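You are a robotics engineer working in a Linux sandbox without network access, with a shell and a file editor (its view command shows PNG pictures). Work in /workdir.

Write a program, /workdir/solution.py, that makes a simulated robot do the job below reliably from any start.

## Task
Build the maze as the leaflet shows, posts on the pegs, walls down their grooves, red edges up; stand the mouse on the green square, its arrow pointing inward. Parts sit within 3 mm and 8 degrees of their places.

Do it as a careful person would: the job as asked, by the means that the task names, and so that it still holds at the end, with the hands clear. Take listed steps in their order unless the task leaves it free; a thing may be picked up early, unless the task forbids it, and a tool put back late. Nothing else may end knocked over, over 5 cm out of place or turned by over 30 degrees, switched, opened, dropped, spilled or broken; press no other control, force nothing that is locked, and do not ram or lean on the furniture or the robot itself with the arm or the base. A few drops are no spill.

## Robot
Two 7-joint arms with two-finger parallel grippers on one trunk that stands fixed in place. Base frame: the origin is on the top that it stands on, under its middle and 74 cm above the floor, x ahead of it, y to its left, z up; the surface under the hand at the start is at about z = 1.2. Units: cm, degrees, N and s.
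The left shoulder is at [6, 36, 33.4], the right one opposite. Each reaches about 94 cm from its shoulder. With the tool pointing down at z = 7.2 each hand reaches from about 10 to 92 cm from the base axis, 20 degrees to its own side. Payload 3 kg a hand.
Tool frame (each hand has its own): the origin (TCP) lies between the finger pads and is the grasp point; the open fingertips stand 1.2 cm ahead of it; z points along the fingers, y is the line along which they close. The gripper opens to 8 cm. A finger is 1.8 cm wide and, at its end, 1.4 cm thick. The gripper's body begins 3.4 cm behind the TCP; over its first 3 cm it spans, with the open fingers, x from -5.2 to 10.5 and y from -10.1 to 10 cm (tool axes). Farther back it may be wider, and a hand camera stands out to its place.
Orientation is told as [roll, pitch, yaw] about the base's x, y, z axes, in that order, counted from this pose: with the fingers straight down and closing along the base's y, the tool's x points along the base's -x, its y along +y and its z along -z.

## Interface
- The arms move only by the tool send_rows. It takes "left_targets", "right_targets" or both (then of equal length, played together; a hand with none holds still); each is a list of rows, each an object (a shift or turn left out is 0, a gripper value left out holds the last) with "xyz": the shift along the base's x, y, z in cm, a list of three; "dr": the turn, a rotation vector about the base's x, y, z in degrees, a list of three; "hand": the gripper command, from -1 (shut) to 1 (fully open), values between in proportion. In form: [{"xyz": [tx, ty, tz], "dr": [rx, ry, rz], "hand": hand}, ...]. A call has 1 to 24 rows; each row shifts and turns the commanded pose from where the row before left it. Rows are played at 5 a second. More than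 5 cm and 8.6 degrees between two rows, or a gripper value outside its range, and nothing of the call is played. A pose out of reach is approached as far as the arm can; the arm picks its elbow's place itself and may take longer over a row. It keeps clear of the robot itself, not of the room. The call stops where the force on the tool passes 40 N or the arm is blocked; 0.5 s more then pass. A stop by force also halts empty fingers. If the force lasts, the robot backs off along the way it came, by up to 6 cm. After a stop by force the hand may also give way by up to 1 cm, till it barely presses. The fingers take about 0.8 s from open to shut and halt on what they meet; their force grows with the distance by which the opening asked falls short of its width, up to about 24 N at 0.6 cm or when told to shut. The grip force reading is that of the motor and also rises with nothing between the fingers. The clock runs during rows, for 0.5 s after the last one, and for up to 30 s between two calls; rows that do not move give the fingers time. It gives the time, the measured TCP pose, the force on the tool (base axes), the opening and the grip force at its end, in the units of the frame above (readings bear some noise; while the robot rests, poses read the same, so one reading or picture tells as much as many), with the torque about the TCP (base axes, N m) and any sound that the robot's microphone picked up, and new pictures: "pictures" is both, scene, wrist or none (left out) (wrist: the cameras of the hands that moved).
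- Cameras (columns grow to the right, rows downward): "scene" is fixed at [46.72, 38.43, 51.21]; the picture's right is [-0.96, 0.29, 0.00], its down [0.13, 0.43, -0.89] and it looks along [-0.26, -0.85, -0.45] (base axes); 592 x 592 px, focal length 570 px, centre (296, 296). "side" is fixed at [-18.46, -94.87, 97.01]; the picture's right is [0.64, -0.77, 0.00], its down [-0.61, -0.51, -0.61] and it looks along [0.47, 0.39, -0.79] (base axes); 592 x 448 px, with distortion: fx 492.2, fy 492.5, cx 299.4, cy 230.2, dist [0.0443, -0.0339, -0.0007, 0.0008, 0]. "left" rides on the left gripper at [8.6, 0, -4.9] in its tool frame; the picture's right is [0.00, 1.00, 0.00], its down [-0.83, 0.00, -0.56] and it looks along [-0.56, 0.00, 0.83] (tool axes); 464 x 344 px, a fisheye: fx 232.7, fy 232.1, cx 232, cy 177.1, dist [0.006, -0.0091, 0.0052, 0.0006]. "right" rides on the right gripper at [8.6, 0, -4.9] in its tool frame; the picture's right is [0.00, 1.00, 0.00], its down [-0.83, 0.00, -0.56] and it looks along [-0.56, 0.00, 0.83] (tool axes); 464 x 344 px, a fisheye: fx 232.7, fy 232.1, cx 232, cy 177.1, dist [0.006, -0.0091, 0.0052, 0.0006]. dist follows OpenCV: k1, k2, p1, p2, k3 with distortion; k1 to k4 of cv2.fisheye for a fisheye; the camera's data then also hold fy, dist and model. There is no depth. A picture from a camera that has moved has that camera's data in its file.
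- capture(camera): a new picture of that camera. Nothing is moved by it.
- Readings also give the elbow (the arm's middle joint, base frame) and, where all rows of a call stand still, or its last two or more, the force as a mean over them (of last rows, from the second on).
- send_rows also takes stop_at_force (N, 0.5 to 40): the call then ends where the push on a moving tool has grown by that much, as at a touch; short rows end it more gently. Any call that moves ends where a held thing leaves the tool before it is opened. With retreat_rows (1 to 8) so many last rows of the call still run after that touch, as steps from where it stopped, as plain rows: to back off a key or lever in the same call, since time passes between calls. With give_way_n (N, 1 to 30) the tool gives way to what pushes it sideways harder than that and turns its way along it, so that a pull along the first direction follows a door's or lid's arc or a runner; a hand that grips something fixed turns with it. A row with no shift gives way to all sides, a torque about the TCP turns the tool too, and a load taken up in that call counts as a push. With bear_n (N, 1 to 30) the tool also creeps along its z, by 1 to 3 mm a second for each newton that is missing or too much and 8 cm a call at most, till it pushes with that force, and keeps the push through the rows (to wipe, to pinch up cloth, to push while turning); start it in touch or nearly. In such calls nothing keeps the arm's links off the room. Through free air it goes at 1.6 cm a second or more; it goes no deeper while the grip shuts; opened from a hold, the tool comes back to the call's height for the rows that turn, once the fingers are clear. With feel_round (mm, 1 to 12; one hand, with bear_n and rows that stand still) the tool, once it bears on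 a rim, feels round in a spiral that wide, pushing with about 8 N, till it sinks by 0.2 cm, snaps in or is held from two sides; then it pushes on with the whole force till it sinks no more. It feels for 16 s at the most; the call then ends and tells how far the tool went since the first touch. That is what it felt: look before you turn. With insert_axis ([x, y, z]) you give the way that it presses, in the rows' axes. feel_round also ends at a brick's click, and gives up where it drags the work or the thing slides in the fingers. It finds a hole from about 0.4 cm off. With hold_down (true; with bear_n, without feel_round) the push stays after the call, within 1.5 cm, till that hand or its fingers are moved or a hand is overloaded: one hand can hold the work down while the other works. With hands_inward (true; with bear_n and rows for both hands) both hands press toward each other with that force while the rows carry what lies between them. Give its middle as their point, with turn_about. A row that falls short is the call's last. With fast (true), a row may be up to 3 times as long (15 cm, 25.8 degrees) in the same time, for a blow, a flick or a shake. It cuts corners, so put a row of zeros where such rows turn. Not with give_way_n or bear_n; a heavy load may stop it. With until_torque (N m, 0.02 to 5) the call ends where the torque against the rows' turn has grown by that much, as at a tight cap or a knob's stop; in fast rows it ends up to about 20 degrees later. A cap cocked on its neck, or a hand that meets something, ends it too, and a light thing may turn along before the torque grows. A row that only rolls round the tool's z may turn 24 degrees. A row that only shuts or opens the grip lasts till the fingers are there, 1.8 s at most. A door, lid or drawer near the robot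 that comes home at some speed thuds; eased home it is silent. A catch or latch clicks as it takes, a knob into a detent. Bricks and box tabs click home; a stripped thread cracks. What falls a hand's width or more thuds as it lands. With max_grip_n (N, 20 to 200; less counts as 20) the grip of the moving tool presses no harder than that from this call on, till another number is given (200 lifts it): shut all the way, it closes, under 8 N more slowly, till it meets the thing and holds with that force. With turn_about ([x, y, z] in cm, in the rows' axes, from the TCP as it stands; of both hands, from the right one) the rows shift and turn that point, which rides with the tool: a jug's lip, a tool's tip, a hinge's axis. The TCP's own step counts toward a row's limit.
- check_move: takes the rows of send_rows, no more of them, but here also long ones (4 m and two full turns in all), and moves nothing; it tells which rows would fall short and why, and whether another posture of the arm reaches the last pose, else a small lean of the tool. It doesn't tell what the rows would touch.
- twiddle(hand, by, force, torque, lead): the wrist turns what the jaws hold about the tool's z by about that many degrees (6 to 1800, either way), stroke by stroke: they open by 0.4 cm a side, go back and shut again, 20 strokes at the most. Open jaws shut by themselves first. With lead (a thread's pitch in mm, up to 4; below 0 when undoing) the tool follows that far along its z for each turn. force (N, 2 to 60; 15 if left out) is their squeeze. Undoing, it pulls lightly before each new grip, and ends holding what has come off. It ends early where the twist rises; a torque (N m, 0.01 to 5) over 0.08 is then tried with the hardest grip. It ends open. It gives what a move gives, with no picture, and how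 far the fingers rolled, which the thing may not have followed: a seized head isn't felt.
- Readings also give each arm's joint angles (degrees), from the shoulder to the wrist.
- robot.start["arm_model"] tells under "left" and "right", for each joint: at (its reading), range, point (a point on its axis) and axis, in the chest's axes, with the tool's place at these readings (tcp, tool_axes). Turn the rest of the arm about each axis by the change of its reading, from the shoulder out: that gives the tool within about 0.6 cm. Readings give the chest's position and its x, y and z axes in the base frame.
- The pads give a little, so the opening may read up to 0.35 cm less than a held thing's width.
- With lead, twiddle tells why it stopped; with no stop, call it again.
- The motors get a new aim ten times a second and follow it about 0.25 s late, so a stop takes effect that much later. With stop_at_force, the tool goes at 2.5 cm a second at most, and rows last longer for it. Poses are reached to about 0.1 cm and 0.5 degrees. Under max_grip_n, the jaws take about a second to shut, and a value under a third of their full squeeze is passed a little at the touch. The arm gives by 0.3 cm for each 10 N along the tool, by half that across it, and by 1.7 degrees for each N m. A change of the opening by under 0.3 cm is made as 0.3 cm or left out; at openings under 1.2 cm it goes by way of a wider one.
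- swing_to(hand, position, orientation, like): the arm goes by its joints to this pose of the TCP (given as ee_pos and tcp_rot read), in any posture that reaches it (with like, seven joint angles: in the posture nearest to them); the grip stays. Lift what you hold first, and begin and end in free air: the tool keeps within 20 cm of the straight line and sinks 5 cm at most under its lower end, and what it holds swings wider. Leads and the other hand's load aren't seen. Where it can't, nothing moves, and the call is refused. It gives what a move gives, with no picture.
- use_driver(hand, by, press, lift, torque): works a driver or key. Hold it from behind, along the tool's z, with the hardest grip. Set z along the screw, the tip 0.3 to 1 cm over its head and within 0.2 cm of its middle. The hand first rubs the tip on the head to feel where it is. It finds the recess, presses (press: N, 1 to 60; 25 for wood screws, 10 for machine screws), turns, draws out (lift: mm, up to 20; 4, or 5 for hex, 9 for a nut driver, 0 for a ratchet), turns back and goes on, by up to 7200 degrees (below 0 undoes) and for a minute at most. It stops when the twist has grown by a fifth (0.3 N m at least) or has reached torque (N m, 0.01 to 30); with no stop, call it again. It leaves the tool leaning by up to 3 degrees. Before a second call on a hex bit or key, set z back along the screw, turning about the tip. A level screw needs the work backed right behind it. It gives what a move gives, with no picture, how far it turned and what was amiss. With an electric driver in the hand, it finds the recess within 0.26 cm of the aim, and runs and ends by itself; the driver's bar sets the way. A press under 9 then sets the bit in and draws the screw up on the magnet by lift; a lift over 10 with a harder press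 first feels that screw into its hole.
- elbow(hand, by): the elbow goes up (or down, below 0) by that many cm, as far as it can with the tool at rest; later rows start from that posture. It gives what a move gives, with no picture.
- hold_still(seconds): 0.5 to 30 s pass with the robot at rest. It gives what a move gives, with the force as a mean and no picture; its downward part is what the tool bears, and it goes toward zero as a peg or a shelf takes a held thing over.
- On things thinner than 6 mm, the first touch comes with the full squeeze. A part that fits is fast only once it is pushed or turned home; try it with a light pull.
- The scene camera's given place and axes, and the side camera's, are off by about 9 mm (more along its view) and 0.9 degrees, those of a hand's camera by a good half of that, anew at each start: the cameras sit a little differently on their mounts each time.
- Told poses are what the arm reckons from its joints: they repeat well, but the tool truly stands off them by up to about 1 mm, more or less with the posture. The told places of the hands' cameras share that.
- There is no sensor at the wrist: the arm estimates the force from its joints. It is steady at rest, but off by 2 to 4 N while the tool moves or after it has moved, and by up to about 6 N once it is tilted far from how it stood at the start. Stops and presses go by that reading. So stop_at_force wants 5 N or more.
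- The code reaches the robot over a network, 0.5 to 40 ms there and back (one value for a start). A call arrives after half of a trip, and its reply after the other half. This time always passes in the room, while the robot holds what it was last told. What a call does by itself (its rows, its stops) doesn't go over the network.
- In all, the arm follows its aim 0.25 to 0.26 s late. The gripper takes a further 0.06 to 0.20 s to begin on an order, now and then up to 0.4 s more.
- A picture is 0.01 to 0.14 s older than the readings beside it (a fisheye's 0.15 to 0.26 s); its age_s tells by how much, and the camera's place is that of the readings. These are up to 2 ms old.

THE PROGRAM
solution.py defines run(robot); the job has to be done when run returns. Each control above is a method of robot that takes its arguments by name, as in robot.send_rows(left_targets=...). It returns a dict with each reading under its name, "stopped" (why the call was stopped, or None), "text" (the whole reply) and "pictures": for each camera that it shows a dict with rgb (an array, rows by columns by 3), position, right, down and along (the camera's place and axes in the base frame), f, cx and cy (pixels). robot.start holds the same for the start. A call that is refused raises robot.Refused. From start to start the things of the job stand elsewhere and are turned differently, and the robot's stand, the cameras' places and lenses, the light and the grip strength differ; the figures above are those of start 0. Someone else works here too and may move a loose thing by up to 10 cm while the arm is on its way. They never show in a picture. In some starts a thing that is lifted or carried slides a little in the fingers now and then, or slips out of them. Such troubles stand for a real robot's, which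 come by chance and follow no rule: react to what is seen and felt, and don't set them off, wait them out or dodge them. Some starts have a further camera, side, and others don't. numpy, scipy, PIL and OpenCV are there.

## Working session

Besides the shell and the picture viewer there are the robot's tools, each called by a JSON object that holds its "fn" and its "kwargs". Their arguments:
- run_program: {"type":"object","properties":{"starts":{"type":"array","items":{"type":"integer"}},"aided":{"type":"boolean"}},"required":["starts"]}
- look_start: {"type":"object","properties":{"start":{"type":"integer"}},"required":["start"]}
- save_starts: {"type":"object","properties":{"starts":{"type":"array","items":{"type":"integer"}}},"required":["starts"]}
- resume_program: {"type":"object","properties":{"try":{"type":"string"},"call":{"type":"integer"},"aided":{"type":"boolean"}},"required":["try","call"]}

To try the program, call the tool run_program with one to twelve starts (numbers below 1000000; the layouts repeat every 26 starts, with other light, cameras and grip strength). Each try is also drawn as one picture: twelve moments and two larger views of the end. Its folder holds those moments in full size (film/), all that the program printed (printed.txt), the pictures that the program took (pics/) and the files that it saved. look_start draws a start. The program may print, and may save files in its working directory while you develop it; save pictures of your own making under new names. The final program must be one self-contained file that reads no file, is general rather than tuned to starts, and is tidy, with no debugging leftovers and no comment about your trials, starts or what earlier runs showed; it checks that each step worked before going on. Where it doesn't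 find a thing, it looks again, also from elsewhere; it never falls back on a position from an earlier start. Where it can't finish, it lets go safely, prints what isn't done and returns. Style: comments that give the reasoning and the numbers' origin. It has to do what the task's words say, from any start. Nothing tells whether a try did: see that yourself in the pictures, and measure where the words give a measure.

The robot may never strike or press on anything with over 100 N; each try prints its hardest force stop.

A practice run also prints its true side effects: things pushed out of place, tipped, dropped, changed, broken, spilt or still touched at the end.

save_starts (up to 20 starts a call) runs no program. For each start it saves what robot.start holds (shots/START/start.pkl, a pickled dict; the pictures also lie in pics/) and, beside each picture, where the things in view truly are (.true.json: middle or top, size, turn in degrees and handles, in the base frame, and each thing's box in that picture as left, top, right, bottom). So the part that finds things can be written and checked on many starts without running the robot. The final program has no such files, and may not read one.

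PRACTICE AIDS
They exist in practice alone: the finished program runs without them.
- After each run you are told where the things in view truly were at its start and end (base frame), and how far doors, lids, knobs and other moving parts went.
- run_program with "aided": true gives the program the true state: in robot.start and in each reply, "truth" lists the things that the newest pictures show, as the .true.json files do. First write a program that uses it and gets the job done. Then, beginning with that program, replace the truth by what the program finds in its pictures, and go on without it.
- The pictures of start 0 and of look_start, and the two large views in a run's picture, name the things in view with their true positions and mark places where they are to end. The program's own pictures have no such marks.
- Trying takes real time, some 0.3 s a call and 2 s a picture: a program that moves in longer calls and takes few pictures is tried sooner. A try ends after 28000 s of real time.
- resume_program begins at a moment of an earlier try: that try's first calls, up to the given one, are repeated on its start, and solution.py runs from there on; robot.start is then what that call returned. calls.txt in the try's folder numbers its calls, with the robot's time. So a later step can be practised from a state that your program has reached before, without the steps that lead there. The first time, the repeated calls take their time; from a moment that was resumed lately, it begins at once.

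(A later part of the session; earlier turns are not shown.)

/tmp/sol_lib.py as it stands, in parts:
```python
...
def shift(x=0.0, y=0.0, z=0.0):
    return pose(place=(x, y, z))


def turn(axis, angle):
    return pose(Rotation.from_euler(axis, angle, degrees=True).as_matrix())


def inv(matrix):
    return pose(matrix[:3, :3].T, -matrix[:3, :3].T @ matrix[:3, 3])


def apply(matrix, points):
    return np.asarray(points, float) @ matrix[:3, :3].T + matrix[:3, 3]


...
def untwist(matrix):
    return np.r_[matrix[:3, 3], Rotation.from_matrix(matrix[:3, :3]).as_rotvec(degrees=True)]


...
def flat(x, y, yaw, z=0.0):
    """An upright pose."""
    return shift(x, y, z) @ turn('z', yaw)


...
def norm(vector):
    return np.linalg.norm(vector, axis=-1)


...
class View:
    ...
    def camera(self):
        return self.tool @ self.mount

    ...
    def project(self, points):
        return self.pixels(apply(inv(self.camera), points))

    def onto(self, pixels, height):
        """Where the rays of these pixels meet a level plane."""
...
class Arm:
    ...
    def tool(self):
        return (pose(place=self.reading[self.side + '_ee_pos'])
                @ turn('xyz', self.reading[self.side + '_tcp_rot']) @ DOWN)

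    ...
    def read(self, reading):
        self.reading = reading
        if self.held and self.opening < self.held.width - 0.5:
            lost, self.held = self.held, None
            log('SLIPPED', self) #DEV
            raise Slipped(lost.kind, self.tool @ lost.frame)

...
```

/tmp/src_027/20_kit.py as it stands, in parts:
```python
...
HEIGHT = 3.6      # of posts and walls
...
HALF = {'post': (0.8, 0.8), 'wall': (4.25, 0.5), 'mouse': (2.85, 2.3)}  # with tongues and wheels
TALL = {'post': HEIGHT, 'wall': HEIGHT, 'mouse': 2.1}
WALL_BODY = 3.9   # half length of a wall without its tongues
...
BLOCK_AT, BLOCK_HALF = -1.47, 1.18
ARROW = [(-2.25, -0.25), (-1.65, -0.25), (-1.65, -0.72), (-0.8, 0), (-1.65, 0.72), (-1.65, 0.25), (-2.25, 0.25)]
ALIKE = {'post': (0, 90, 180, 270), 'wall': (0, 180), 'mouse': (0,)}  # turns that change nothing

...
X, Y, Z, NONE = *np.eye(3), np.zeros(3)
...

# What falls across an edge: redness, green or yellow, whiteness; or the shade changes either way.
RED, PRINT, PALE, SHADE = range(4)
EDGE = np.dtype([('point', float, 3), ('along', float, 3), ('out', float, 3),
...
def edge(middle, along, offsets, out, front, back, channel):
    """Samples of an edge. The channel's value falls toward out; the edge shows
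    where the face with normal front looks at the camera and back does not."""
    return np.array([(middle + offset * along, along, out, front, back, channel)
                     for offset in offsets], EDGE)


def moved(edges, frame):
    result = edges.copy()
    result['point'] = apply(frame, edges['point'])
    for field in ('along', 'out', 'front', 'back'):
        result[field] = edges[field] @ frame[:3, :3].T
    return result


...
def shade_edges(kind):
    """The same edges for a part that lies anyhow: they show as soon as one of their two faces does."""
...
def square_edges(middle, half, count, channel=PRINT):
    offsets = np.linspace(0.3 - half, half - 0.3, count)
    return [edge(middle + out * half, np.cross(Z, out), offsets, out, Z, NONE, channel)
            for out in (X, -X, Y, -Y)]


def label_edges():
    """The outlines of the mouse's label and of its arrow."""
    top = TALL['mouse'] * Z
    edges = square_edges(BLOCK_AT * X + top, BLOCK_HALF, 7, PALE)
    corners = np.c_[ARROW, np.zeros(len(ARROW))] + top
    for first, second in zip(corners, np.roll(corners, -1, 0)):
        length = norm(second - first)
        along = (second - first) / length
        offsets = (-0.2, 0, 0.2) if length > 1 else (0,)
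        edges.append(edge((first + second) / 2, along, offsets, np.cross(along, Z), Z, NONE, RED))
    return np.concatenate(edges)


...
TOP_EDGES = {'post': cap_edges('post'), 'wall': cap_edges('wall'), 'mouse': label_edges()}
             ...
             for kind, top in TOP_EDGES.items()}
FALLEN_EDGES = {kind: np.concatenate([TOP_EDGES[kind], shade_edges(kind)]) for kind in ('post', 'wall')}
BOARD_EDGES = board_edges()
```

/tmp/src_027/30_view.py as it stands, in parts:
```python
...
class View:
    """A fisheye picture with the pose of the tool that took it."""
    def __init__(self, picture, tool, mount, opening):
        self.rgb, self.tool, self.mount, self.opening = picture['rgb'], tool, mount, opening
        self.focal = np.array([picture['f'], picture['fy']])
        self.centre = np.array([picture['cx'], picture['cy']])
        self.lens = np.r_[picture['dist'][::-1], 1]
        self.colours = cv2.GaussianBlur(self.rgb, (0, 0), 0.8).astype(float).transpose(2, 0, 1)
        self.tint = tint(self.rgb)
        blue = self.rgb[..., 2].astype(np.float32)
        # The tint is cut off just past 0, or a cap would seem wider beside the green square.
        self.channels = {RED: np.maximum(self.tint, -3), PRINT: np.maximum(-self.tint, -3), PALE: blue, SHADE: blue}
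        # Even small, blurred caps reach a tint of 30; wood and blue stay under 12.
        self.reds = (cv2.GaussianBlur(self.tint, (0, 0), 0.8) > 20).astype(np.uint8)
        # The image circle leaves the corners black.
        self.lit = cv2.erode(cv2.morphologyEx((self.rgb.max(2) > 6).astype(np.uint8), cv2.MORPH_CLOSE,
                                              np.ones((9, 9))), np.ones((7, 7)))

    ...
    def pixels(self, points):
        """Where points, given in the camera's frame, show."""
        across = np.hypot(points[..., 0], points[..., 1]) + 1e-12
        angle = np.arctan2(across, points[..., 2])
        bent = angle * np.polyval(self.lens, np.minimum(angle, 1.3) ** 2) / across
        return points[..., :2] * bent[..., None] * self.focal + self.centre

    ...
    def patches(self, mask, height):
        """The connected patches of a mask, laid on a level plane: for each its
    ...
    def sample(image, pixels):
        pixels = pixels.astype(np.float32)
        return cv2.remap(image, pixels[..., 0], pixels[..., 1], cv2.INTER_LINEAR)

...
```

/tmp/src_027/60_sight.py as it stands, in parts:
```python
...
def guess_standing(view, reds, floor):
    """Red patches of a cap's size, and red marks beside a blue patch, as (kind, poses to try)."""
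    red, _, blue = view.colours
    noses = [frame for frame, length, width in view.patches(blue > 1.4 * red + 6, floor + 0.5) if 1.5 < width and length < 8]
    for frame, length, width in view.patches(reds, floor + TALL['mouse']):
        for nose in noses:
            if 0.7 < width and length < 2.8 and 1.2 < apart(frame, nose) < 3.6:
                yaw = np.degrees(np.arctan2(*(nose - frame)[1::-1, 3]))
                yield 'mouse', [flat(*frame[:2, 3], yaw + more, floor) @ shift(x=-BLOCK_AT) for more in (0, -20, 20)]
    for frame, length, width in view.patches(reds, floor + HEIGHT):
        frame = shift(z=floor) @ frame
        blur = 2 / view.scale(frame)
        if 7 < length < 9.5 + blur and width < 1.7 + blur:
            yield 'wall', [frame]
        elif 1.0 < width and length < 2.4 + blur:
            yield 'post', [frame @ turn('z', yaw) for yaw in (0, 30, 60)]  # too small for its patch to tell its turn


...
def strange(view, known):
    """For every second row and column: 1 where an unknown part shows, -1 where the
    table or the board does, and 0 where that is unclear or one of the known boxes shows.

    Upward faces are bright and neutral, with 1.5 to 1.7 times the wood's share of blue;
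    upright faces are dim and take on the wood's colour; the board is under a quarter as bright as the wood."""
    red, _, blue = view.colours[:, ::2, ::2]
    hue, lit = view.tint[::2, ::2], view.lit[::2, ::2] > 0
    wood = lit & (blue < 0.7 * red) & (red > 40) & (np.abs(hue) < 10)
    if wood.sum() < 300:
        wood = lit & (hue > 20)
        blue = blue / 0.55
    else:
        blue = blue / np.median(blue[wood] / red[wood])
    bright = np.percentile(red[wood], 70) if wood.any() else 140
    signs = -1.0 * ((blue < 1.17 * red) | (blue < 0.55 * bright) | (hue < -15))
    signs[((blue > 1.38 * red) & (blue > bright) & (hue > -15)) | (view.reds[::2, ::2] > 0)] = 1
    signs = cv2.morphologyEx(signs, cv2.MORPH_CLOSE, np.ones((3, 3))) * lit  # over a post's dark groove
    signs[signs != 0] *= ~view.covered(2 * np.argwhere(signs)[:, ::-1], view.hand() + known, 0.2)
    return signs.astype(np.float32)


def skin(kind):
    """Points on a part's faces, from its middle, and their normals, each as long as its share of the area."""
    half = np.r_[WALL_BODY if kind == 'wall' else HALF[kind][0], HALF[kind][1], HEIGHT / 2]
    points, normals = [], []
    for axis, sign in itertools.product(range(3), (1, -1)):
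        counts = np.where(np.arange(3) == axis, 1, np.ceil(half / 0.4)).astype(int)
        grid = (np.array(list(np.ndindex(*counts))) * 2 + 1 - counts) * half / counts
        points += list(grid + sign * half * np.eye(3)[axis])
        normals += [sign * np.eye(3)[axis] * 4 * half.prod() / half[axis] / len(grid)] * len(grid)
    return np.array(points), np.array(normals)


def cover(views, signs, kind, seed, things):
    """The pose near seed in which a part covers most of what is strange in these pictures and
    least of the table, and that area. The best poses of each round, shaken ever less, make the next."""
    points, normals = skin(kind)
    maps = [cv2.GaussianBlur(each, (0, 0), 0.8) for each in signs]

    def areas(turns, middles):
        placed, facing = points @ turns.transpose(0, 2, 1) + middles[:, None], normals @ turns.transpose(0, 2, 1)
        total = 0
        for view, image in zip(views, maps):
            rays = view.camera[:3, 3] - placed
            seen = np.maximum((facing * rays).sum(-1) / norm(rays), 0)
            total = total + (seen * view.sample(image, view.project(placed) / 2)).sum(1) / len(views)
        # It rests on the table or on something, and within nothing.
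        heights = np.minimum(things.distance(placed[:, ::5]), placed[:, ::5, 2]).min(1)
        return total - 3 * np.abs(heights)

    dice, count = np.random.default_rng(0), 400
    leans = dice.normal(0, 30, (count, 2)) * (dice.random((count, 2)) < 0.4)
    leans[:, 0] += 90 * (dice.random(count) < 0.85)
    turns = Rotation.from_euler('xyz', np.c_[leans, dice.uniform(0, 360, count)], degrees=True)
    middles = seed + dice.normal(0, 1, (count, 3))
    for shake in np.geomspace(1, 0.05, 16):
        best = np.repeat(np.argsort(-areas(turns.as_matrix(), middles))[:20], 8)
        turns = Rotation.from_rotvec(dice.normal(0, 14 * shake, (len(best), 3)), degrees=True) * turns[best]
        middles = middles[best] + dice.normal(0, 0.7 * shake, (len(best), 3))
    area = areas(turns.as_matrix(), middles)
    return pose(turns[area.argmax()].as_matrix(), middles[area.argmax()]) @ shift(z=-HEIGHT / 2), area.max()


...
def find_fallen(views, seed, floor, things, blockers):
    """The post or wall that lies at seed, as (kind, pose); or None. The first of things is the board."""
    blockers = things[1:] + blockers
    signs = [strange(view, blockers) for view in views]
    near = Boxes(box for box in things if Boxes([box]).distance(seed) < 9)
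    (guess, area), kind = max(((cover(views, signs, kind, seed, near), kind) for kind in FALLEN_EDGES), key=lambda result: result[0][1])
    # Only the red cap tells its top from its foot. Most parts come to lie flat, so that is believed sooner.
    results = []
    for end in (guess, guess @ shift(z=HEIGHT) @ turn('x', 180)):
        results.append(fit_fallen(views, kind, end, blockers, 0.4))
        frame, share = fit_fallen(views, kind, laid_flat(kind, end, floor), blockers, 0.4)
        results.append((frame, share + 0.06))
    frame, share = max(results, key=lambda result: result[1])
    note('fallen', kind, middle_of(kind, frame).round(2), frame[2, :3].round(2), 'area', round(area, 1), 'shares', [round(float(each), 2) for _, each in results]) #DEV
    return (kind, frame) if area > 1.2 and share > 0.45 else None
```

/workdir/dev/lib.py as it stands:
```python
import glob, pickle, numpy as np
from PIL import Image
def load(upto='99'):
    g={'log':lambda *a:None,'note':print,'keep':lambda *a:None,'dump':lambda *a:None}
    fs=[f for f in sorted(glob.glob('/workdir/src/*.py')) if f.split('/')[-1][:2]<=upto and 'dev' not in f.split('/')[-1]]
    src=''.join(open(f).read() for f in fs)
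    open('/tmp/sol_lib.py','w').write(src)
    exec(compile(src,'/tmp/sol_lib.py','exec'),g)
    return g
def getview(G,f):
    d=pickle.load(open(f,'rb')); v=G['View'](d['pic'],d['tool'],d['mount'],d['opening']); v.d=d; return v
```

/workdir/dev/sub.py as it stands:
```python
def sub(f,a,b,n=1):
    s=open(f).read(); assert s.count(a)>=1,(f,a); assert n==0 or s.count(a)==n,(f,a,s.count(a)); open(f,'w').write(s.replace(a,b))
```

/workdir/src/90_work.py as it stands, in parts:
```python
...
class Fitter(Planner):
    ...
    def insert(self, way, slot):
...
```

```bash
cd /workdir && export OMP_NUM_THREADS=1 && (timeout 1500 python dev/dry.py 2 5 6 11 14 16 17 19 23 9 0 18 10 21 > /tmp/dry1.txt 2>&1 &) ; cat dev/show.py; grep -n "v09[3-9]\|v10[0-9]\|SLIPPED\|LOSS" runs/027_start94/log.txt | tail -30; python dev/show.py /tmp/a.png 1 3 0 runs/027_start94/v09[5-9].pkl runs/027_start94/v100.pkl
```

```text
import sys,pickle,numpy as np,cv2
from PIL import Image
# show.py out scale cols flip files...
out,sc,cols,flip=sys.argv[1],float(sys.argv[2]),int(sys.argv[3]),int(sys.argv[4])
ims=[]
for f in sys.argv[5:]:
    crop=None
    if '@' in f: f,c=f.split('@'); crop=[int(x) for x in c.split(',')]
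    if f.endswith('.pkl'):
        d=pickle.load(open(f,'rb')); im=d['pic']['rgb'] if 'pic' in d else d['rgb']
    else: im=np.array(Image.open(f).convert('RGB'))
    if crop: im=im[crop[1]:crop[3],crop[0]:crop[2]]
    if flip: im=im[::-1,::-1]
    im=cv2.resize(np.ascontiguousarray(im),None,fx=sc,fy=sc,interpolation=cv2.INTER_CUBIC)
    cv2.putText(im,f.split('/')[-1][:-4],(3,14),cv2.FONT_HERSHEY_SIMPLEX,0.5,(0,255,255),1)
    ims.append(im)
h=max(x.shape[0] for x in ims); w=max(x.shape[1] for x in ims)
rows=-(-len(ims)//cols)
M=np.zeros((h*rows,w*cols,3),np.uint8)
for j,x in enumerate(ims): M[(j//cols)*h:(j//cols)*h+x.shape[0],(j%cols)*w:(j%cols)*w+x.shape[1]]=x
Image.fromarray(M).save(out)
532:    458.9 r SLIPPED [44.73, 24.49, 9.29] [-0.1, 0.0, -22.1] F[-1.1, 0.5, -1.5] w0.0 g17.9 j[54, 47, 4, 84, -4, 49, 82] STOP stopped in row 5 (right hand): the held thing left the tool; the commanded pose is now the measured one
533:  # LOSS a wall slipped out of the fingers [ 46.4  23.8   6.5  -0.1   0.  -22.1]
753:    779.7 l SLIPPED [18.19, 45.4, 8.29] [-0.1, 59.9, 82.6] F[-0.6, -0.1, 1.2] w0.0 g19.4 j[-19, 12, -38, 162, 29, 70, -3] STOP stopped in row 5 (left hand): the held thing left the tool; the commanded pose is now the measured one
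754:  # LOSS a wall slipped out of the fingers [17.7 41.5  5.3  0.  -0.1 82.7]
826:  # view v093 cpu 276
837:  # view v094 cpu 277
845:    881.1 l SLIPPED [38.53, 20.86, 12.62] [-1.2, 12.8, -50.2] F[-0.7, 0.4, -0.8] w0.0 g19.4 j[56, -2, -30, 155, -8, 39, -17] STOP stopped (left hand): the held thing left the tool; the commanded pose is now the measured one
846:  # LOSS a mouse slipped out of the fingers [ 39.9  21.4  10.3 -11.1  -2.8  40. ]
848:  # view v095 cpu 277
850:  # view v096 cpu 278
852:  # view v097 cpu 279
854:  # view v098 cpu 279
856:  # view v099 cpu 279
859:  # view v100 cpu 281
861:  # view v101 cpu 282
863:  # view v102 cpu 282
865:  # view v103 cpu 282
870:  # view v104 cpu 284
876:  # view v105 cpu 286
881:  # view v106 cpu 287
887:  # view v107 cpu 289
892:  # view v108 cpu 290
898:  # view v109 cpu 292
```

View /tmp/a.png

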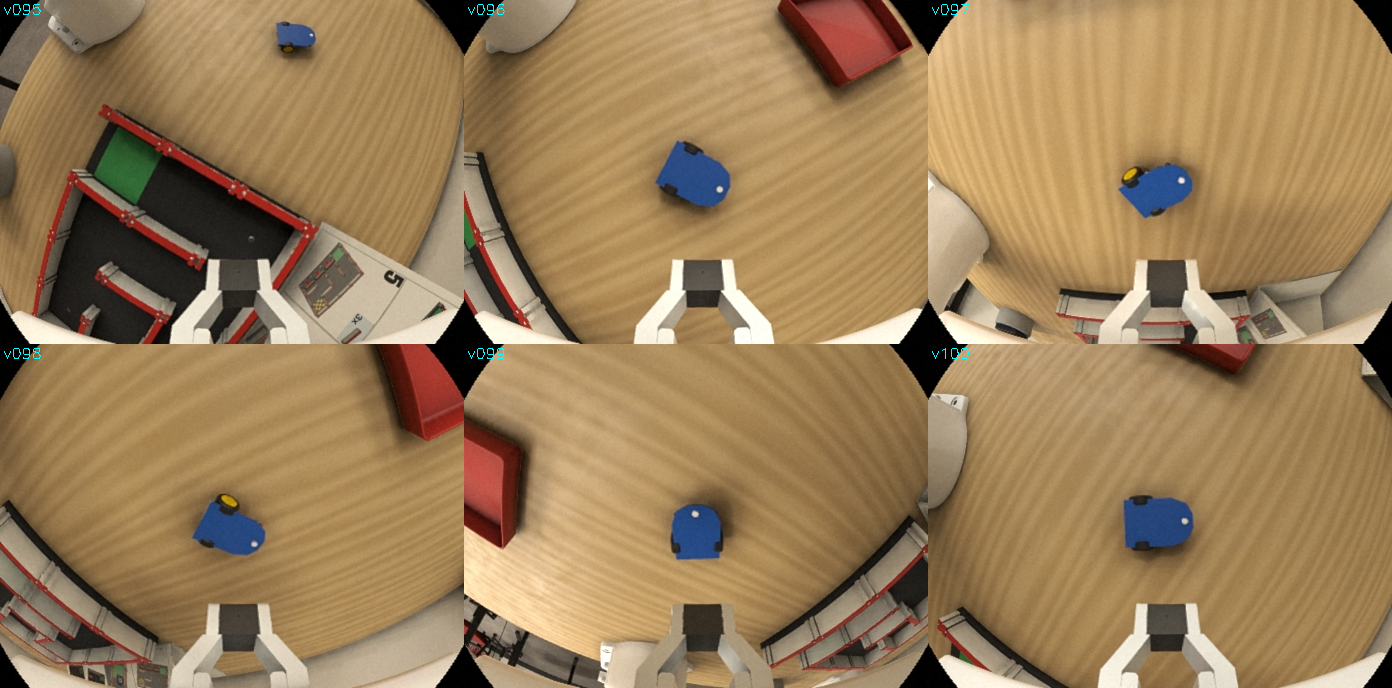

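```bash
cd /workdir && export OMP_NUM_THREADS=1 && R=runs/027_start94; python dev/show.py /tmp/a.png 4 3 0 $R/v096.pkl@175,120,285,230 $R/v097.pkl@175,130,285,240 $R/v098.pkl@175,130,285,240 $R/v099.pkl@175,130,285,240 $R/v093.pkl@160,170,300,310 $R/v094.pkl@160,170,300,310; sed -n 820,868p $R/log.txt | cut -c1-200; grep -n mouse $R/printed.txt | head
```

```text
  # sight board 0.61 [-0.053 -0.041  0.001 -0.006  0.038  0.03 ]
    845.2 l rows [25.46, 15.73, 9.91] [-0.1, 0.1, 89.8] F[-1.1, 0.5, 1.0] w2.22 g24.8 j[96, -18, -66, 174, -51, 21, -190] 
    846.0 l rows [25.46, 15.73, 9.91] [-0.1, 0.1, 89.8] F[-1.2, 0.6, 1.0] w2.22 g25.4 j[96, -18, -66, 174, -51, 21, -190] 
  # FAULT the hand was held up where it should be free
  # PUT AWAY left mouse
    855.5 l swing(0) [44.48, 43.84, 8.62] [-0.1, 0.1, 179.9] F[-1.3, -0.1, 0.4] w2.22 g25.0 j[92, -22, -114, 153, -52, 26, -155] 
  # view v093 cpu 276
  # held [-0.07 -0.03 -0.05  0.07  0.02 -0.  ] 0.84 0.87 
    859.3 l rows [44.4, 43.97, 3.69] [0.0, 0.1, -179.8] F[1.3, -0.1, -2.1] w2.22 g25.3 j[107, -30, -131, 149, -66, 24, -144] 
    862.5 l rows [44.45, 43.91, 2.11] [0.0, 0.1, -179.7] F[0.2, 1.2, -1.1] w2.22 g24.9 j[109, -33, -135, 148, -71, 24, -140] STOP stopped in row 13 (left hand): the force on the tool changed by as muc
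  # set down [-0.004 -0.058 -0.035]
    863.7 l rows [44.45, 43.99, 2.1] [0.0, 0.1, -179.7] F[0.8, 1.0, -2.3] w2.92 g0.0 j[109, -33, -135, 148, -71, 24, -141] 
    865.0 l rows [44.35, 43.97, 7.55] [0.0, 0.0, -179.7] F[-0.7, 0.3, -1.8] w2.92 g0.0 j[96, -24, -118, 153, -55, 26, -153] 
    865.9 l rows [44.45, 43.96, 9.38] [0.0, 0.1, -179.8] F[-0.4, 0.2, 0.7] w2.92 g0.1 j[88, -21, -110, 154, -49, 27, -157] 
  # PLAN ('mouse', (0.5, 0.5)) left mouse [44.5 45.4  1. ] ([-1.5, 0.0, 2.4], [1.0, -0.0, 0.0], 24, 0, 0) 1.14 direct short 0.0
    867.7 l rows [44.46, 43.96, 9.37] [0.0, 0.1, -179.7] F[-0.2, 0.0, 0.7] w6.75 g0.1 j[88, -22, -110, 154, -49, 27, -157] 
    871.3 l swing(2) [44.54, 45.41, 8.85] [0.0, 24.1, -0.2] F[-0.5, 0.2, -0.7] w6.75 g0.0 j[54, 32, -62, 139, 29, 55, -33] 
  # view v094 cpu 277
  #   seen mouse [44.43 45.77  0.  ] 90.0 0.97
  # again [-0.   -0.    0.   -0.   -0.   -0.06] 0.97
    873.4 l rows [44.39, 45.75, 5.66] [0.0, 24.0, -0.1] F[-2.5, 0.7, -0.9] w6.75 g0.0 j[49, 35, -56, 138, 33, 52, -36] 
    875.3 l rows [44.49, 45.68, 2.33] [0.0, 23.9, -0.1] F[0.1, 2.0, -0.6] w6.75 g0.0 j[44, 40, -50, 136, 37, 49, -38] 
    876.6 l rows [44.5, 45.67, 2.34] [0.0, 23.9, -0.1] F[0.2, 1.8, -0.6] w2.22 g25.6 j[44, 40, -50, 136, 37, 49, -38] 
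    878.1 l rows [44.4, 45.85, 8.9] [0.0, 23.9, -0.1] F[-1.1, 0.8, -1.1] w2.22 g25.1 j[53, 31, -62, 139, 28, 55, -33] 
    879.8 l swing(0) [45.63, 27.51, 14.64] [-3.2, 6.5, -28.0] F[0.7, 0.0, -0.1] w2.22 g25.1 j[51, -1, -40, 150, 1, 38, -17] 
    881.1 l SLIPPED [38.53, 20.86, 12.62] [-1.2, 12.8, -50.2] F[-0.7, 0.4, -0.8] w0.0 g19.4 j[56, -2, -30, 155, -8, 39, -17] STOP stopped (left hand): the held thing left the tool; the commanded pose 
  # LOSS a mouse slipped out of the fingers [ 39.9  21.4  10.3 -11.1  -2.8  40. ]
    883.2 l swing(4) [42.56, 17.36, 20.58] [-0.1, 34.1, -60.2] F[-0.2, 0.2, -0.9] w0.0 g20.2 j[58, 6, -25, 131, -13, 75, -21] 
  # view v095 cpu 277
    887.1 l swing(3) [42.04, 41.55, 11.63] [-0.1, 34.4, -30.2] F[0.1, 0.5, -0.2] w0.0 g19.7 j[38, 12, -38, 142, -12, 58, -23] 
  # view v096 cpu 278
    891.5 l swing(0) [37.99, 46.36, 12.39] [0.2, 0.2, -90.3] F[1.0, 0.2, 0.8] w0.0 g20.1 j[34, -15, -61, 166, -34, 25, -85] 
  # view v097 cpu 279
    894.6 l swing(1) [35.7, 45.28, 12.34] [-0.1, 0.1, -30.1] F[-0.2, 0.0, -0.7] w0.0 g19.8 j[18, -16, -45, 171, -29, 24, -28] 
  # view v098 cpu 279
    898.9 l swing(1) [40.04, 44.86, 12.42] [0.0, 0.0, -150.3] F[0.0, 0.3, 0.8] w0.0 g19.2 j[56, -25, -82, 161, -50, 33, -130] 
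  # view v099 cpu 279
  # fallen wall [37.17 43.18  0.5 ] [-0. -1. -0.] area 11.5 shares [0.14, 0.13, 0.12, 0.15]
    905.2 l swing(0) [40.39, 39.85, 11.7] [0.0, 34.1, -60.1] F[0.8, 0.1, -0.6] w0.0 g19.2 j[71, 7, -66, 153, -29, 49, -32] 
  # view v100 cpu 281
    909.5 l swing(1) [40.03, 44.87, 12.38] [0.0, 0.2, -150.1] F[0.0, 0.5, -0.5] w0.0 g19.7 j[58, -30, -85, 161, -56, 36, -126] 
  # view v101 cpu 282
    912.5 l swing(1) [38.01, 46.35, 12.34] [0.1, 0.4, -90.0] F[0.4, 0.3, -2.1] w0.0 g19.4 j[44, -21, -73, 165, -45, 29, -76] 
  # view v102 cpu 282
    916.7 l swing(0) [39.71, 42.41, 12.32] [0.0, 0.2, 149.9] F[-0.1, 0.2, -0.3] w0.0 g19.2 j[61, -37, -86, 161, -64, 42, -178] 
  # view v103 cpu 282
  # fallen wall [37.68 43.94  0.5 ] [ 0. -1.  0.] area 11.7 shares [0.12, 0.13, 0.12, 0.14]
    922.3 l swing(0) [47.31, 60.76, 40.08] [9.6, 13.9, -103.2] F[0.7, -1.6, -0.7] w0.0 g19.4 j[0, -25, -27, 136, -20, 52, -120] 
    924.9 l swing(2) [20.3, 75.4, 49.67] [-0.2, -0.1, 25.2] F[0.9, 0.9, -0.2] w0.0 g20.2 j[-67, -25, -2, 120, -1, 85, -44] 
1:Not finished: no mouse is within reach. Still to be put in: mouse at [(0.5, 0.5)]
```

View /tmp/a.png

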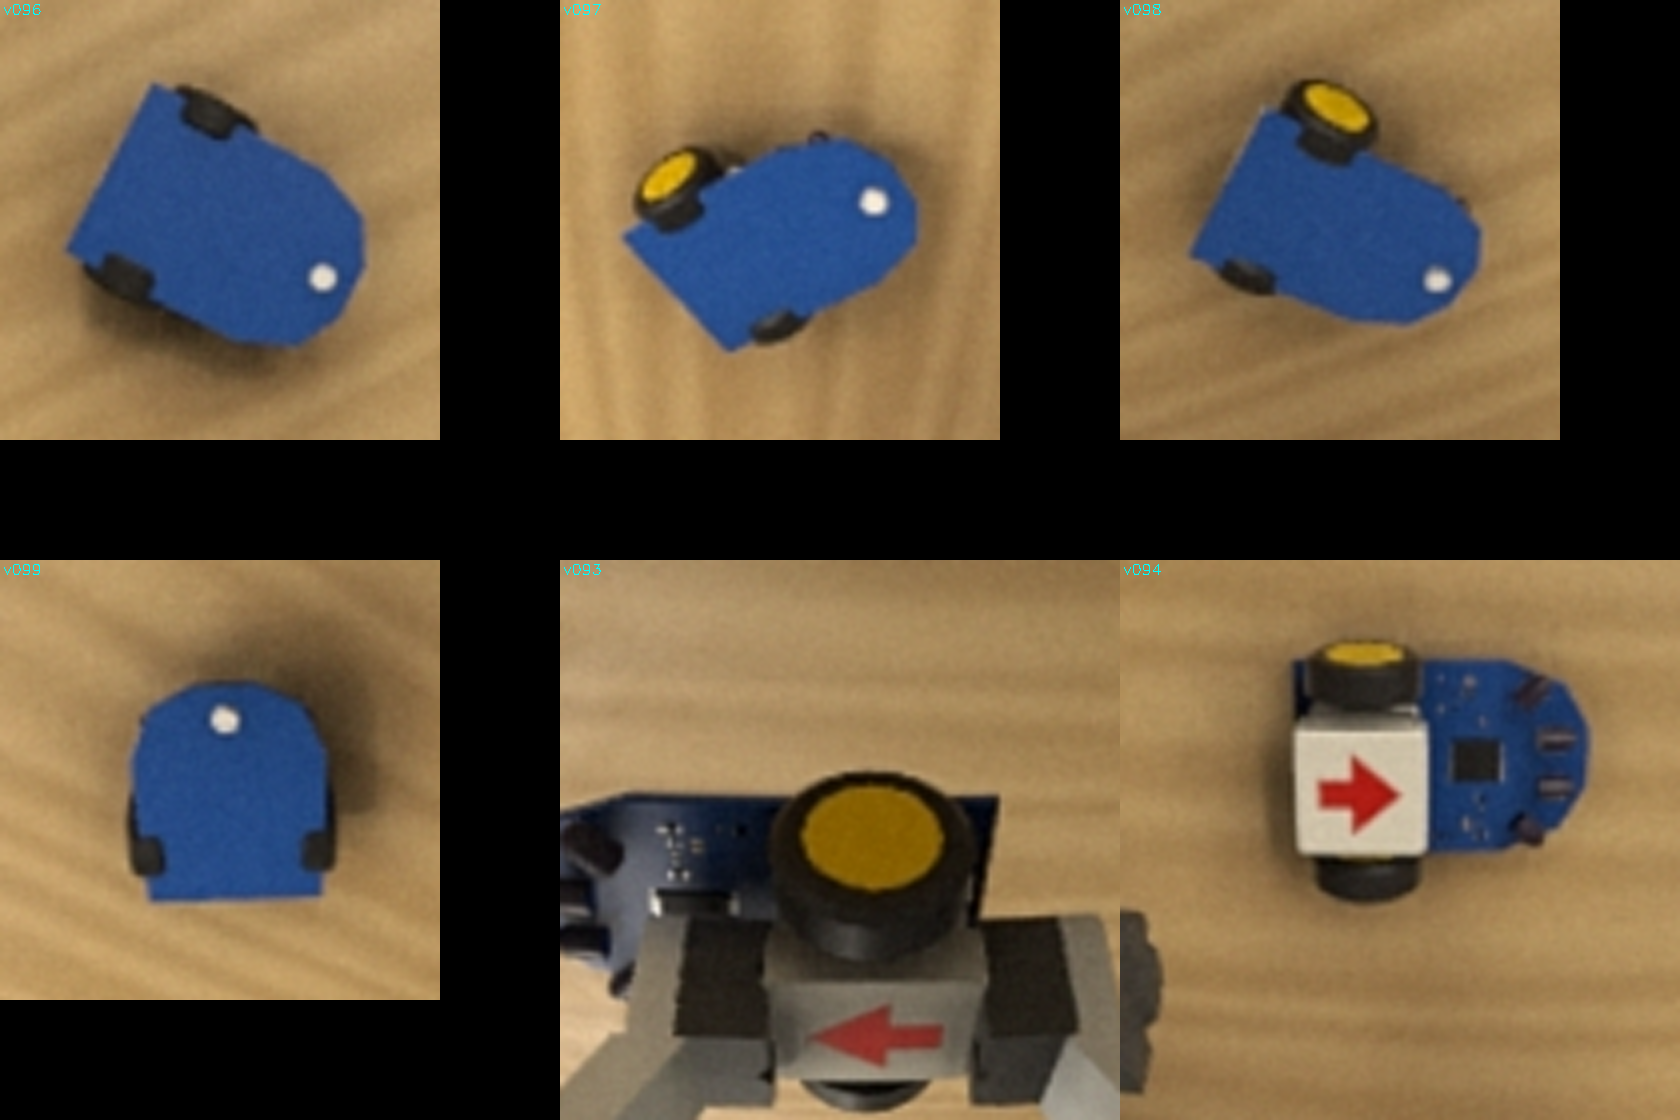

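```bash
cd /workdir && export OMP_NUM_THREADS=1 && cat > /tmp/t3.py <<'E'
import sys; sys.path.insert(0,'dev')
from lib import *
G=load('60'); globals().update(G)
R='runs/027_start94/'
V={n:getview(G,R+f'v{n:03d}.pkl') for n in (93,94,96,97,98,99)}
org={96:(175,120,0,0),97:(175,130,560,0),98:(175,130,1120,0),99:(175,130,0,560),93:(160,170,560,560),94:(160,170,1120,560)}
def px(n,p): o=org[n]; return np.array([(p[0]-o[2]+0.5)/4-0.5+o[0],(p[1]-o[3]+0.5)/4-0.5+o[1]])
def tri(obs):
    r=least_squares(lambda x:np.concatenate([V[n].project(x)-px(n,p) for n,p in obs.items()]),[37,43,2]); return r.x,np.abs(r.fun).max()
A,e1=tri({96:(153,83),97:(622,237),99:(150,903),98:(1268,112)})
B,e2=tri({96:(66,248),97:(730,352),99:(322,895),98:(1189,255)})
S,e3=tri({96:(322,277),97:(874,202),99:(225,719),98:(1437,280)})
H,e4=tri({97:(668,177),98:(1337,106)})
print(A,e1,B,e2,S,e3,H,e4)
z=(A[2]+B[2])/2
y=(B-A)/norm(B-A); x=np.cross(y,-Z); x*=np.sign(x@(S-A)); m=(A+B)/2
def loc(p): return np.round([(p-m)@x,(p-m)@y,p[2]],2)
print(loc(A),loc(B),loc(S),loc(H))
for n,pts in {96:[(322,170),(362,218),(366,268),(338,322),(292,348),(238,343)],99:[(133,752),(150,712),(198,683),(250,681),(303,707),(327,748),(160,838),(160,875),(305,832),(305,868)]}.items():
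    print(n,[loc(V[n].onto(px(n,p),z)).tolist() for p in pts])
M=flat(44.43,45.77,90)
for h in (0.3,0.45,0.6):
  print(h,[apply(inv(M),V[94].onto(px(94,p),h))[:2].round(2).tolist() for p in [(1293,661),(1508,660),(1562,680),(1588,722),(1589,772),(1560,826),(1510,850)]])
v=V[93]; M=v.tool@v.d['held'][1]
for yy in (2.1,2.2,2.3):
  for p in [(872,785),(872,890),(801,840),(944,838),(872,771),(770,855),(974,853)]:
    a=apply(inv(M),v.onto(px(93,p),0)); e=apply(inv(M),v.camera[:3,3]); t=(np.sign(e[1])*yy-e[1])/(a[1]-e[1]); print((e+t*(a-e)).round(2),end=' ')
  print()
for h in (0.3,0.45,0.6):
  for p in [(998,795),(635,794)]:
    a=apply(inv(M),v.onto(px(93,p),0)); e=apply(inv(M),v.camera[:3,3]); t=(h-e[2])/(a[2]-e[2]); print((e+t*(a-e)).round(2),end=' ')
  print()
E
python /tmp/t3.py; cat /tmp/dry1.txt; python - <<'E'
import json
d=json.load(open('shots/0/pics/000_scene.true.json'))
print([t for t in (d if isinstance(d,list) else d['things']) if 'mouse' in str(t)])
E
```

```text
[34.32896589 43.93274435  1.87177794] 0.8496461764354422 [36.44603143 40.58583775  1.83659429] 1.009074149470706 [39.57787723 44.91506041  1.99183305] 0.5759653790732955 [35.2992672  44.94110048  1.0333394 ] 0.3843884194550071
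[-0.   -1.98  1.87] [0.   1.98 1.84] [ 4.96 -0.01  1.99] [ 1.36 -2.31  1.03]
96 [[3.92, -2.01, 1.85], [5.12, -1.52, 1.85], [5.68, -0.63, 1.85], [5.69, 0.63, 1.85], [5.1, 1.56, 1.85], [4.05, 1.98, 1.85]]
99 [[4.15, -1.87, 1.85], [5.09, -1.44, 1.85], [5.71, -0.45, 1.85], [5.71, 0.55, 1.85], [5.09, 1.58, 1.85], [4.09, 2.07, 1.85], [1.86, -1.51, 1.85], [0.78, -1.6, 1.85], [1.91, 1.64, 1.85], [0.87, 1.65, 1.85]]
0.3 [[-2.83, 1.94], [1.22, 1.97], [2.27, 1.57], [2.82, 0.72], [2.9, -0.33], [2.38, -1.49], [1.39, -2.0]]
0.45 [[-2.81, 1.98], [1.2, 2.01], [2.24, 1.61], [2.79, 0.77], [2.87, -0.27], [2.35, -1.42], [1.37, -1.93]]
0.6 [[-2.79, 2.02], [1.19, 2.05], [2.22, 1.65], [2.76, 0.82], [2.83, -0.21], [2.32, -1.35], [1.35, -1.85]]
[-1.52 -2.1   0.29] [-1.5 -2.1  1.7] [-0.8  -2.1   1.07] [-2.23 -2.1   1.05] [-1.52 -2.1   0.08] [-0.5  -2.1   1.27] [-2.52 -2.1   1.25] 
[-1.52 -2.2   0.39] [-1.49 -2.2   1.78] [-0.81 -2.2   1.15] [-2.22 -2.2   1.13] [-1.52 -2.2   0.18] [-0.51 -2.2   1.35] [-2.5  -2.2   1.34] 
[-1.51 -2.3   0.49] [-1.49 -2.3   1.85] [-0.81 -2.3   1.24] [-2.2  -2.3   1.22] [-1.52 -2.3   0.28] [-0.52 -2.3   1.44] [-2.48 -2.3   1.42] 
[-2.89 -1.93  0.3 ] [ 1.05 -1.9   0.3 ] 
[-2.85 -2.09  0.45] [ 1.   -2.06  0.45] 
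[-2.82 -2.25  0.6 ] [ 0.95 -2.23  0.6 ] 
2 ('post', (2, 2)) left post [ 10.8 -22. ] ([0.0, 0.0, 2.8], [0.0, 1.0, 0.0], -22, 0, 0) 1.9 relay [32. 15.]
2 ('post', (1, 2)) left post [10.6 -3.2] ([0.0, 0.0, 3.0], [0.0, 1.0, 0.0], 60, 0, 0) 2.6 relay [36.  7.]
[{'name': 'robot mouse', 'centre': [7.3, -73.3, 1.1], 'size': [4.6, 5.7, 2.1], 'yaw': -149.0, 'tilt': 0, 'foot_top_z': [0.0, 2.1], 'box': [304, 249, 332, 264]}]
```

```bash
cd /workdir && export OMP_NUM_THREADS=1 && python - <<'E'
import sys; sys.path.insert(0,'dev')
from sub import sub
f='src/20_kit.py'
sub(f,'''ALIKE = {''','''# Its blue circuit board: the left half of the outline, and the heights of its faces.
PLATE, PLATE_FACES = [(-2.85, 2.0), (1.1, 2.0), (2.25, 1.55), (2.85, 0.58)], (0.25, 0.4)
AXLE, HUB = np.array([BLOCK_AT, 0, 1.07]), 0.7  # the middle between the wheels; a yellow hub's radius
ALIKE = {''')
sub(f,'''# What falls across an edge: redness, green or yellow, whiteness; or the shade changes either way.
RED, PRINT, PALE, SHADE = range(4)''','''# What falls across an edge: redness, green or yellow, blueness, whiteness; or the shade changes either way.
RED, PRINT, BLUE, PALE, SHADE = range(5)''')
sub(f,'''def label_edges():
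    """The outlines of the mouse's label and of its arrow."""
    top = TALL['mouse'] * Z
    edges = square_edges(BLOCK_AT * X + top, BLOCK_HALF, 7, PALE)
    corners = np.c_[ARROW, np.zeros(len(ARROW))] + top
    for first, second in zip(corners, np.roll(corners, -1, 0)):
        length = norm(second - first)
        along = (second - first) / length
        offsets = (-0.2, 0, 0.2) if length > 1 else (0,)
        edges.append(edge((first + second) / 2, along, offsets, np.cross(along, Z), Z, NONE, RED))
    return np.concatenate(edges)
''','''def polygon_edges(corners, front, channel, spacing):
    """The edges of a patch whose corners run anticlockwise round its normal front."""
    edges = []
    for first, second in zip(corners, np.roll(corners, -1, 0)):
        length = norm(second - first)
        along, count = (second - first) / length, int(max(length - 0.5, 0) / spacing / 2)
        edges.append(edge((first + second) / 2, along, np.arange(-count, count + 1) * spacing, np.cross(along, front), front, NONE, channel))
    return edges


def label_edges():
    """The outlines of the mouse's label and of its arrow."""
    top = TALL['mouse'] * Z
    return np.concatenate(square_edges(BLOCK_AT * X + top, BLOCK_HALF, 7, PALE)
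                          + polygon_edges(np.c_[ARROW, np.zeros(len(ARROW))] + top, Z, RED, 0.2))


def chassis_edges():
    """The outlines of the mouse's hubs and of its circuit board, clear of its wheels and its block."""
    clockwise = PLATE + [(x, -y) for x, y in PLATE[::-1]]
    under, over = (np.c_[clockwise, np.full(len(clockwise), height)] for height in PLATE_FACES)
    edges = np.concatenate(polygon_edges(under, -Z, BLUE, 0.3) + polygon_edges(over[::-1], Z, BLUE, 0.3))
    x = edges['point'][:, 0] - BLOCK_AT
    hub = HUB * np.array([np.cos(angle) * Z + np.sin(angle) * X for angle in np.radians(np.arange(0, 360, 30))])
    hubs = [polygon_edges(AXLE + side * HALF['mouse'][1] * Y + hub[::side], side * Y, PRINT, 1) for side in (1, -1)]
    return np.concatenate([edges[(x > BLOCK_HALF) | (x < -BLOCK_HALF) & (edges['front'][:, 2] < 0)], *hubs[0], *hubs[1]])
''')
sub(f,'''FALLEN_EDGES = {kind: np.concatenate([TOP_EDGES[kind], shade_edges(kind)]) for kind in ('post', 'wall')}''',
'''FALLEN_EDGES = {kind: np.concatenate([top, chassis_edges() if kind == 'mouse' else shade_edges(kind)])
                for kind, top in TOP_EDGES.items()}''')
f='src/30_view.py'
sub(f,'''        blue = self.rgb[..., 2].astype(np.float32)
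''','''        red, _, blue = self.rgb.astype(np.float32).transpose(2, 0, 1)
''')
sub(f,'''        self.channels = {RED: np.maximum(self.tint, -3), PRINT: np.maximum(-self.tint, -3), PALE: blue, SHADE: blue}
''','''        self.channels = {RED: np.maximum(self.tint, -3), PRINT: np.maximum(-self.tint, -3),
                         BLUE: np.maximum(blue - red, -10), PALE: blue, SHADE: blue}
''')
sub(f,'''        # The image circle''','''        self.blues = self.colours[2] > 1.4 * self.colours[0] + 6
        # The image circle''')
f='src/60_sight.py'
sub(f,'''    red, _, blue = view.colours
    noses = [frame for frame, length, width in view.patches(blue > 1.4 * red + 6, floor + 0.5)''','''    noses = [frame for frame, length, width in view.patches(view.blues, floor + 0.5)''')
sub(f,'''(hue > -15)) | (view.reds[::2, ::2] > 0)] = 1''','''(hue > -15)) | (view.reds | view.blues)[::2, ::2] > 0] = 1''')
s=open(f).read()
a=s.index('def skin(kind):'); b=s.index('def cover(')
s=s[:a]+'''def faces(low, high):
    """Rows of a point on a box's faces and its normal, which is as long as its share of the area."""
    middle, half, rows = np.add(high, low) / 2, np.subtract(high, low) / 2, []
    for axis, sign in itertools.product(range(3), (1, -1)):
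        counts = np.where(np.arange(3) == axis, 1, np.ceil(half / 0.4)).astype(int)
        grid, normal = (np.array(list(np.ndindex(*counts))) * 2 + 1 - counts) * half / counts, sign * np.eye(3)[axis]
        rows += [np.r_[middle + point + half * normal, normal * 4 * half.prod() / half[axis] / len(grid)] for point in grid]
    return np.array(rows)


def skin(kind):
    """The same for a part. Of the mouse, only the bare circuit board and the block have any area: its wheels are black."""
    half_x, half_y = WALL_BODY if kind == 'wall' else HALF[kind][0], HALF[kind][1]
    if kind != 'mouse':
        return faces((-half_x, -half_y, 0), (half_x, half_y, HEIGHT))
    plate = faces((-half_x, -PLATE[0][1], PLATE_FACES[0]), (half_x, PLATE[0][1], PLATE_FACES[1]))
    bare = (np.abs(plate[:, 1]) < np.interp(plate[:, 0], *np.transpose(PLATE))) & ((plate[:, 0] > BLOCK_AT + BLOCK_HALF) | (plate[:, 5] < 0))
    block = faces((BLOCK_AT - BLOCK_HALF, -BLOCK_HALF, PLATE_FACES[1]), (BLOCK_AT + BLOCK_HALF, BLOCK_HALF, TALL[kind]))
    wheels = faces(AXLE - (0.8, half_y, AXLE[2]), AXLE + (0.8, half_y, AXLE[2])) * np.repeat([1, 0], 3)
    return np.vstack([plate[bare], block[(block[:, 4] == 0) & (block[:, 5] >= 0)], wheels])


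'''+s[b:]
open(f,'w').write(s)
sub(f,'''    points, normals = skin(kind)
''','''    points, normals = np.hsplit(skin(kind) - (0, 0, TALL[kind] / 2, 0, 0, 0), 2)
''')
sub(f,'''    leans[:, 0] += 90 * (dice.random(count) < 0.85)
''','''    leans[:, 0] += dice.choice((0, 90, 180), count, p=(0.2, 0.4, 0.4) if kind == 'mouse' else (0.15, 0.85, 0))
''')
sub(f,"middles[area.argmax()]) @ shift(z=-HEIGHT / 2), area.max()","middles[area.argmax()]) @ shift(z=-TALL[kind] / 2), area.max()")
sub(f,'''    """The post or wall that lies at seed''','''    """The part that lies at seed''')
sub(f,'''    (guess, area), kind = max(((cover(views, signs, kind, seed, near), kind) for kind in FALLEN_EDGES), key=lambda result: result[0][1])
    # Only the red cap tells its top from its foot. Most parts come to lie flat, so that is believed sooner.
    results = []
    for end in (guess, guess @ shift(z=HEIGHT) @ turn('x', 180)):
''','''    round_seed = seed + np.mgrid[-2:2:9j, -2:2:9j, 0:0:1j].reshape(3, 9, 9).T
    blue = np.mean([view.sample(view.blues[::2, ::2] * each, view.project(round_seed) / 2) for view, each in zip(views, signs)])
    kinds = ['mouse'] if blue > 0.05 else ['post', 'wall']
    (guess, area), kind = max(((cover(views, signs, kind, seed, near), kind) for kind in kinds), key=lambda result: result[0][1])
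    # Only the edges tell top from foot and nose from tail. Most parts come to lie flat, so that is believed sooner.
    results, pivot = [], PLATE_FACES[0] if kind == 'mouse' else HEIGHT / 2
    for end in [guess] + [guess @ shift(z=pivot) @ turn(axis, 180) @ shift(z=-pivot) for axis in ('xyz' if kind == 'mouse' else 'x')]:
''')
E
cat > /tmp/t4.py <<'E'
import sys,time; sys.path.insert(0,'dev')
from lib import *
G=load('60'); globals().update(G)
import cv2
tiles=[]
for f in sys.argv[1:]:
    d=pickle.load(open(f,'rb'))
    views=[View(v['pic'],v['tool'],v['mount'],v['opening']) for v in d[0]]
    t=time.time(); r=find_fallen(views,*d[1:]); print(f,'%.1f s'%(time.time()-t), r and (r[0],untwist(r[1]).round(2)))
    row=[]
    for v in (views+views)[:4]:
        c=v.project(d[1]).astype(int); im=cv2.copyMakeBorder(v.rgb,80,80,80,80,0)[c[1]+25:c[1]+135,c[0]+25:c[0]+135]
        im=cv2.resize(im,None,fx=3,fy=3,interpolation=cv2.INTER_CUBIC)
        if r:
            e=moved(FALLEN_EDGES[r[0]],inv(v.camera)@r[1]); e=e[(e['point']*e['front']).sum(1)<0]
            for p in (v.pixels(e['point'])-c+55.5)*3-0.5: cv2.circle(im,tuple(int(round(x)) for x in p),1,(0,255,0),-1)
        row.append(im)
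    tiles.append(np.hstack(row))
Image.fromarray(np.vstack(tiles)).save('/tmp/a.png')
E
python /tmp/t4.py $(ls runs/027_start94/fallen*.pkl | tail -4); cat /tmp/dry1.txt
```

```text
fallen mouse [37.81 43.79  1.04] [ 0. -0. -1.] area 18.2 shares [0.88, 0.9, 0.35, 0.23, 0.18, 0.16, 0.36, 0.39]
runs/027_start94/fallen133.pkl 1.6 s ('mouse', array([  37.81,   43.79,    2.09, -172.83,  -50.3 ,   -0.  ]))
fallen mouse [37.79 43.72  0.94] [ 0.01  0.01 -1.  ] area 18.2 shares [0.84, 0.83, 0.33, 0.21, 0.2, 0.12, 0.36, 0.34]
runs/027_start94/fallen137.pkl 1.6 s ('mouse', array([ 37.77,  43.72,   1.99, 172.55,  50.36,   1.01]))
fallen mouse [37.8  43.77  0.97] [-0.   -0.01 -1.  ] area 18.0 shares [0.85, 0.8, 0.32, 0.24, 0.18, 0.13, 0.34, 0.36]
runs/027_start94/fallen165.pkl 1.6 s ('mouse', array([  37.81,   43.76,    2.02, -172.21,  -49.92,    0.44]))
fallen mouse [37.79 43.71  0.95] [ 0.01  0.01 -1.  ] area 18.2 shares [0.84, 0.74, 0.31, 0.17, 0.19, 0.16, 0.34, 0.3]
runs/027_start94/fallen169.pkl 1.5 s ('mouse', array([ 37.77,  43.72,   2.  , 172.33,  50.49,   1.29]))
2 ('post', (2, 2)) left post [ 10.8 -22. ] ([0.0, 0.0, 2.8], [0.0, 1.0, 0.0], -22, 0, 0) 1.9 relay [32. 15.]
2 ('post', (1, 2)) left post [10.6 -3.2] ([0.0, 0.0, 3.0], [0.0, 1.0, 0.0], 60, 0, 0) 2.6 relay [36.  7.]
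2 ('wall', (2, 0), (3, 0)) right wall [ 17.3 -31.3] ([4.4, 0.0, 2.9], [0.0, 1.0, 0.0], 48, 0, 3) 4.0 relay [36. 15.]
2 ('wall', (2, 0), (3, 0)) right wall [36.4 15.4] ([3.9, 0.0, 3.0], [0.0, 1.0, 0.0], 60, 0, 0) 6.7 direct short 2.0
2 ('wall', (1, 0), (2, 0)) right wall [ 13. -48.] ([0.0, 0.0, 2.8], [0.0, 1.0, 0.0], 36, 0, -27) 5.0 relay [40. 15.]
2 ('mouse', (0.5, 0.5)) right mouse [ 10.6 -61.8] ([-1.5, 0.0, 2.1], [1.0, -0.0, 0.0], 0, 0, 0) 3.3 direct short 0.0
2 carries 20 cpu 83
5 ('wall', (2, 0), (3, 0)) right wall [ 17.8 -46.8] ([3.9, 0.0, 3.0], [0.0, 1.0, 0.0], 60, 0, 0) 7.4 direct short 2.0
5 ('wall', (1, 0), (2, 0)) right wall [ 12.1 -23.7] ([1.8, 0.0, 2.8], [0.0, 1.0, 0.0], 36, 18, -27) 6.1 relay [40. 15.]
5 carries 17 cpu 44
6 ('post', (2, 2)) right wall [ 7.3 15.3] ([0.0, 0.0, 2.8], [0.0, 1.0, 0.0], 0, 0, 0) 1.7 relay [ 40. -43.]
6 ('post', (2, 2)) left post [ 9.6 24.1] ([0.0, 0.0, 3.0], [0.0, 1.0, 0.0], 60, 0, 14) 4.2 relay [ 32. -31.]
6 carries 18 cpu 42
11 ('post', (2, 2)) right post [ 16.9 -30.7] ([1.1, 0.0, 3.0], [0.0, 1.0, 0.0], 60, 0, 0) 3.3 relay [ 32. -39.]
```

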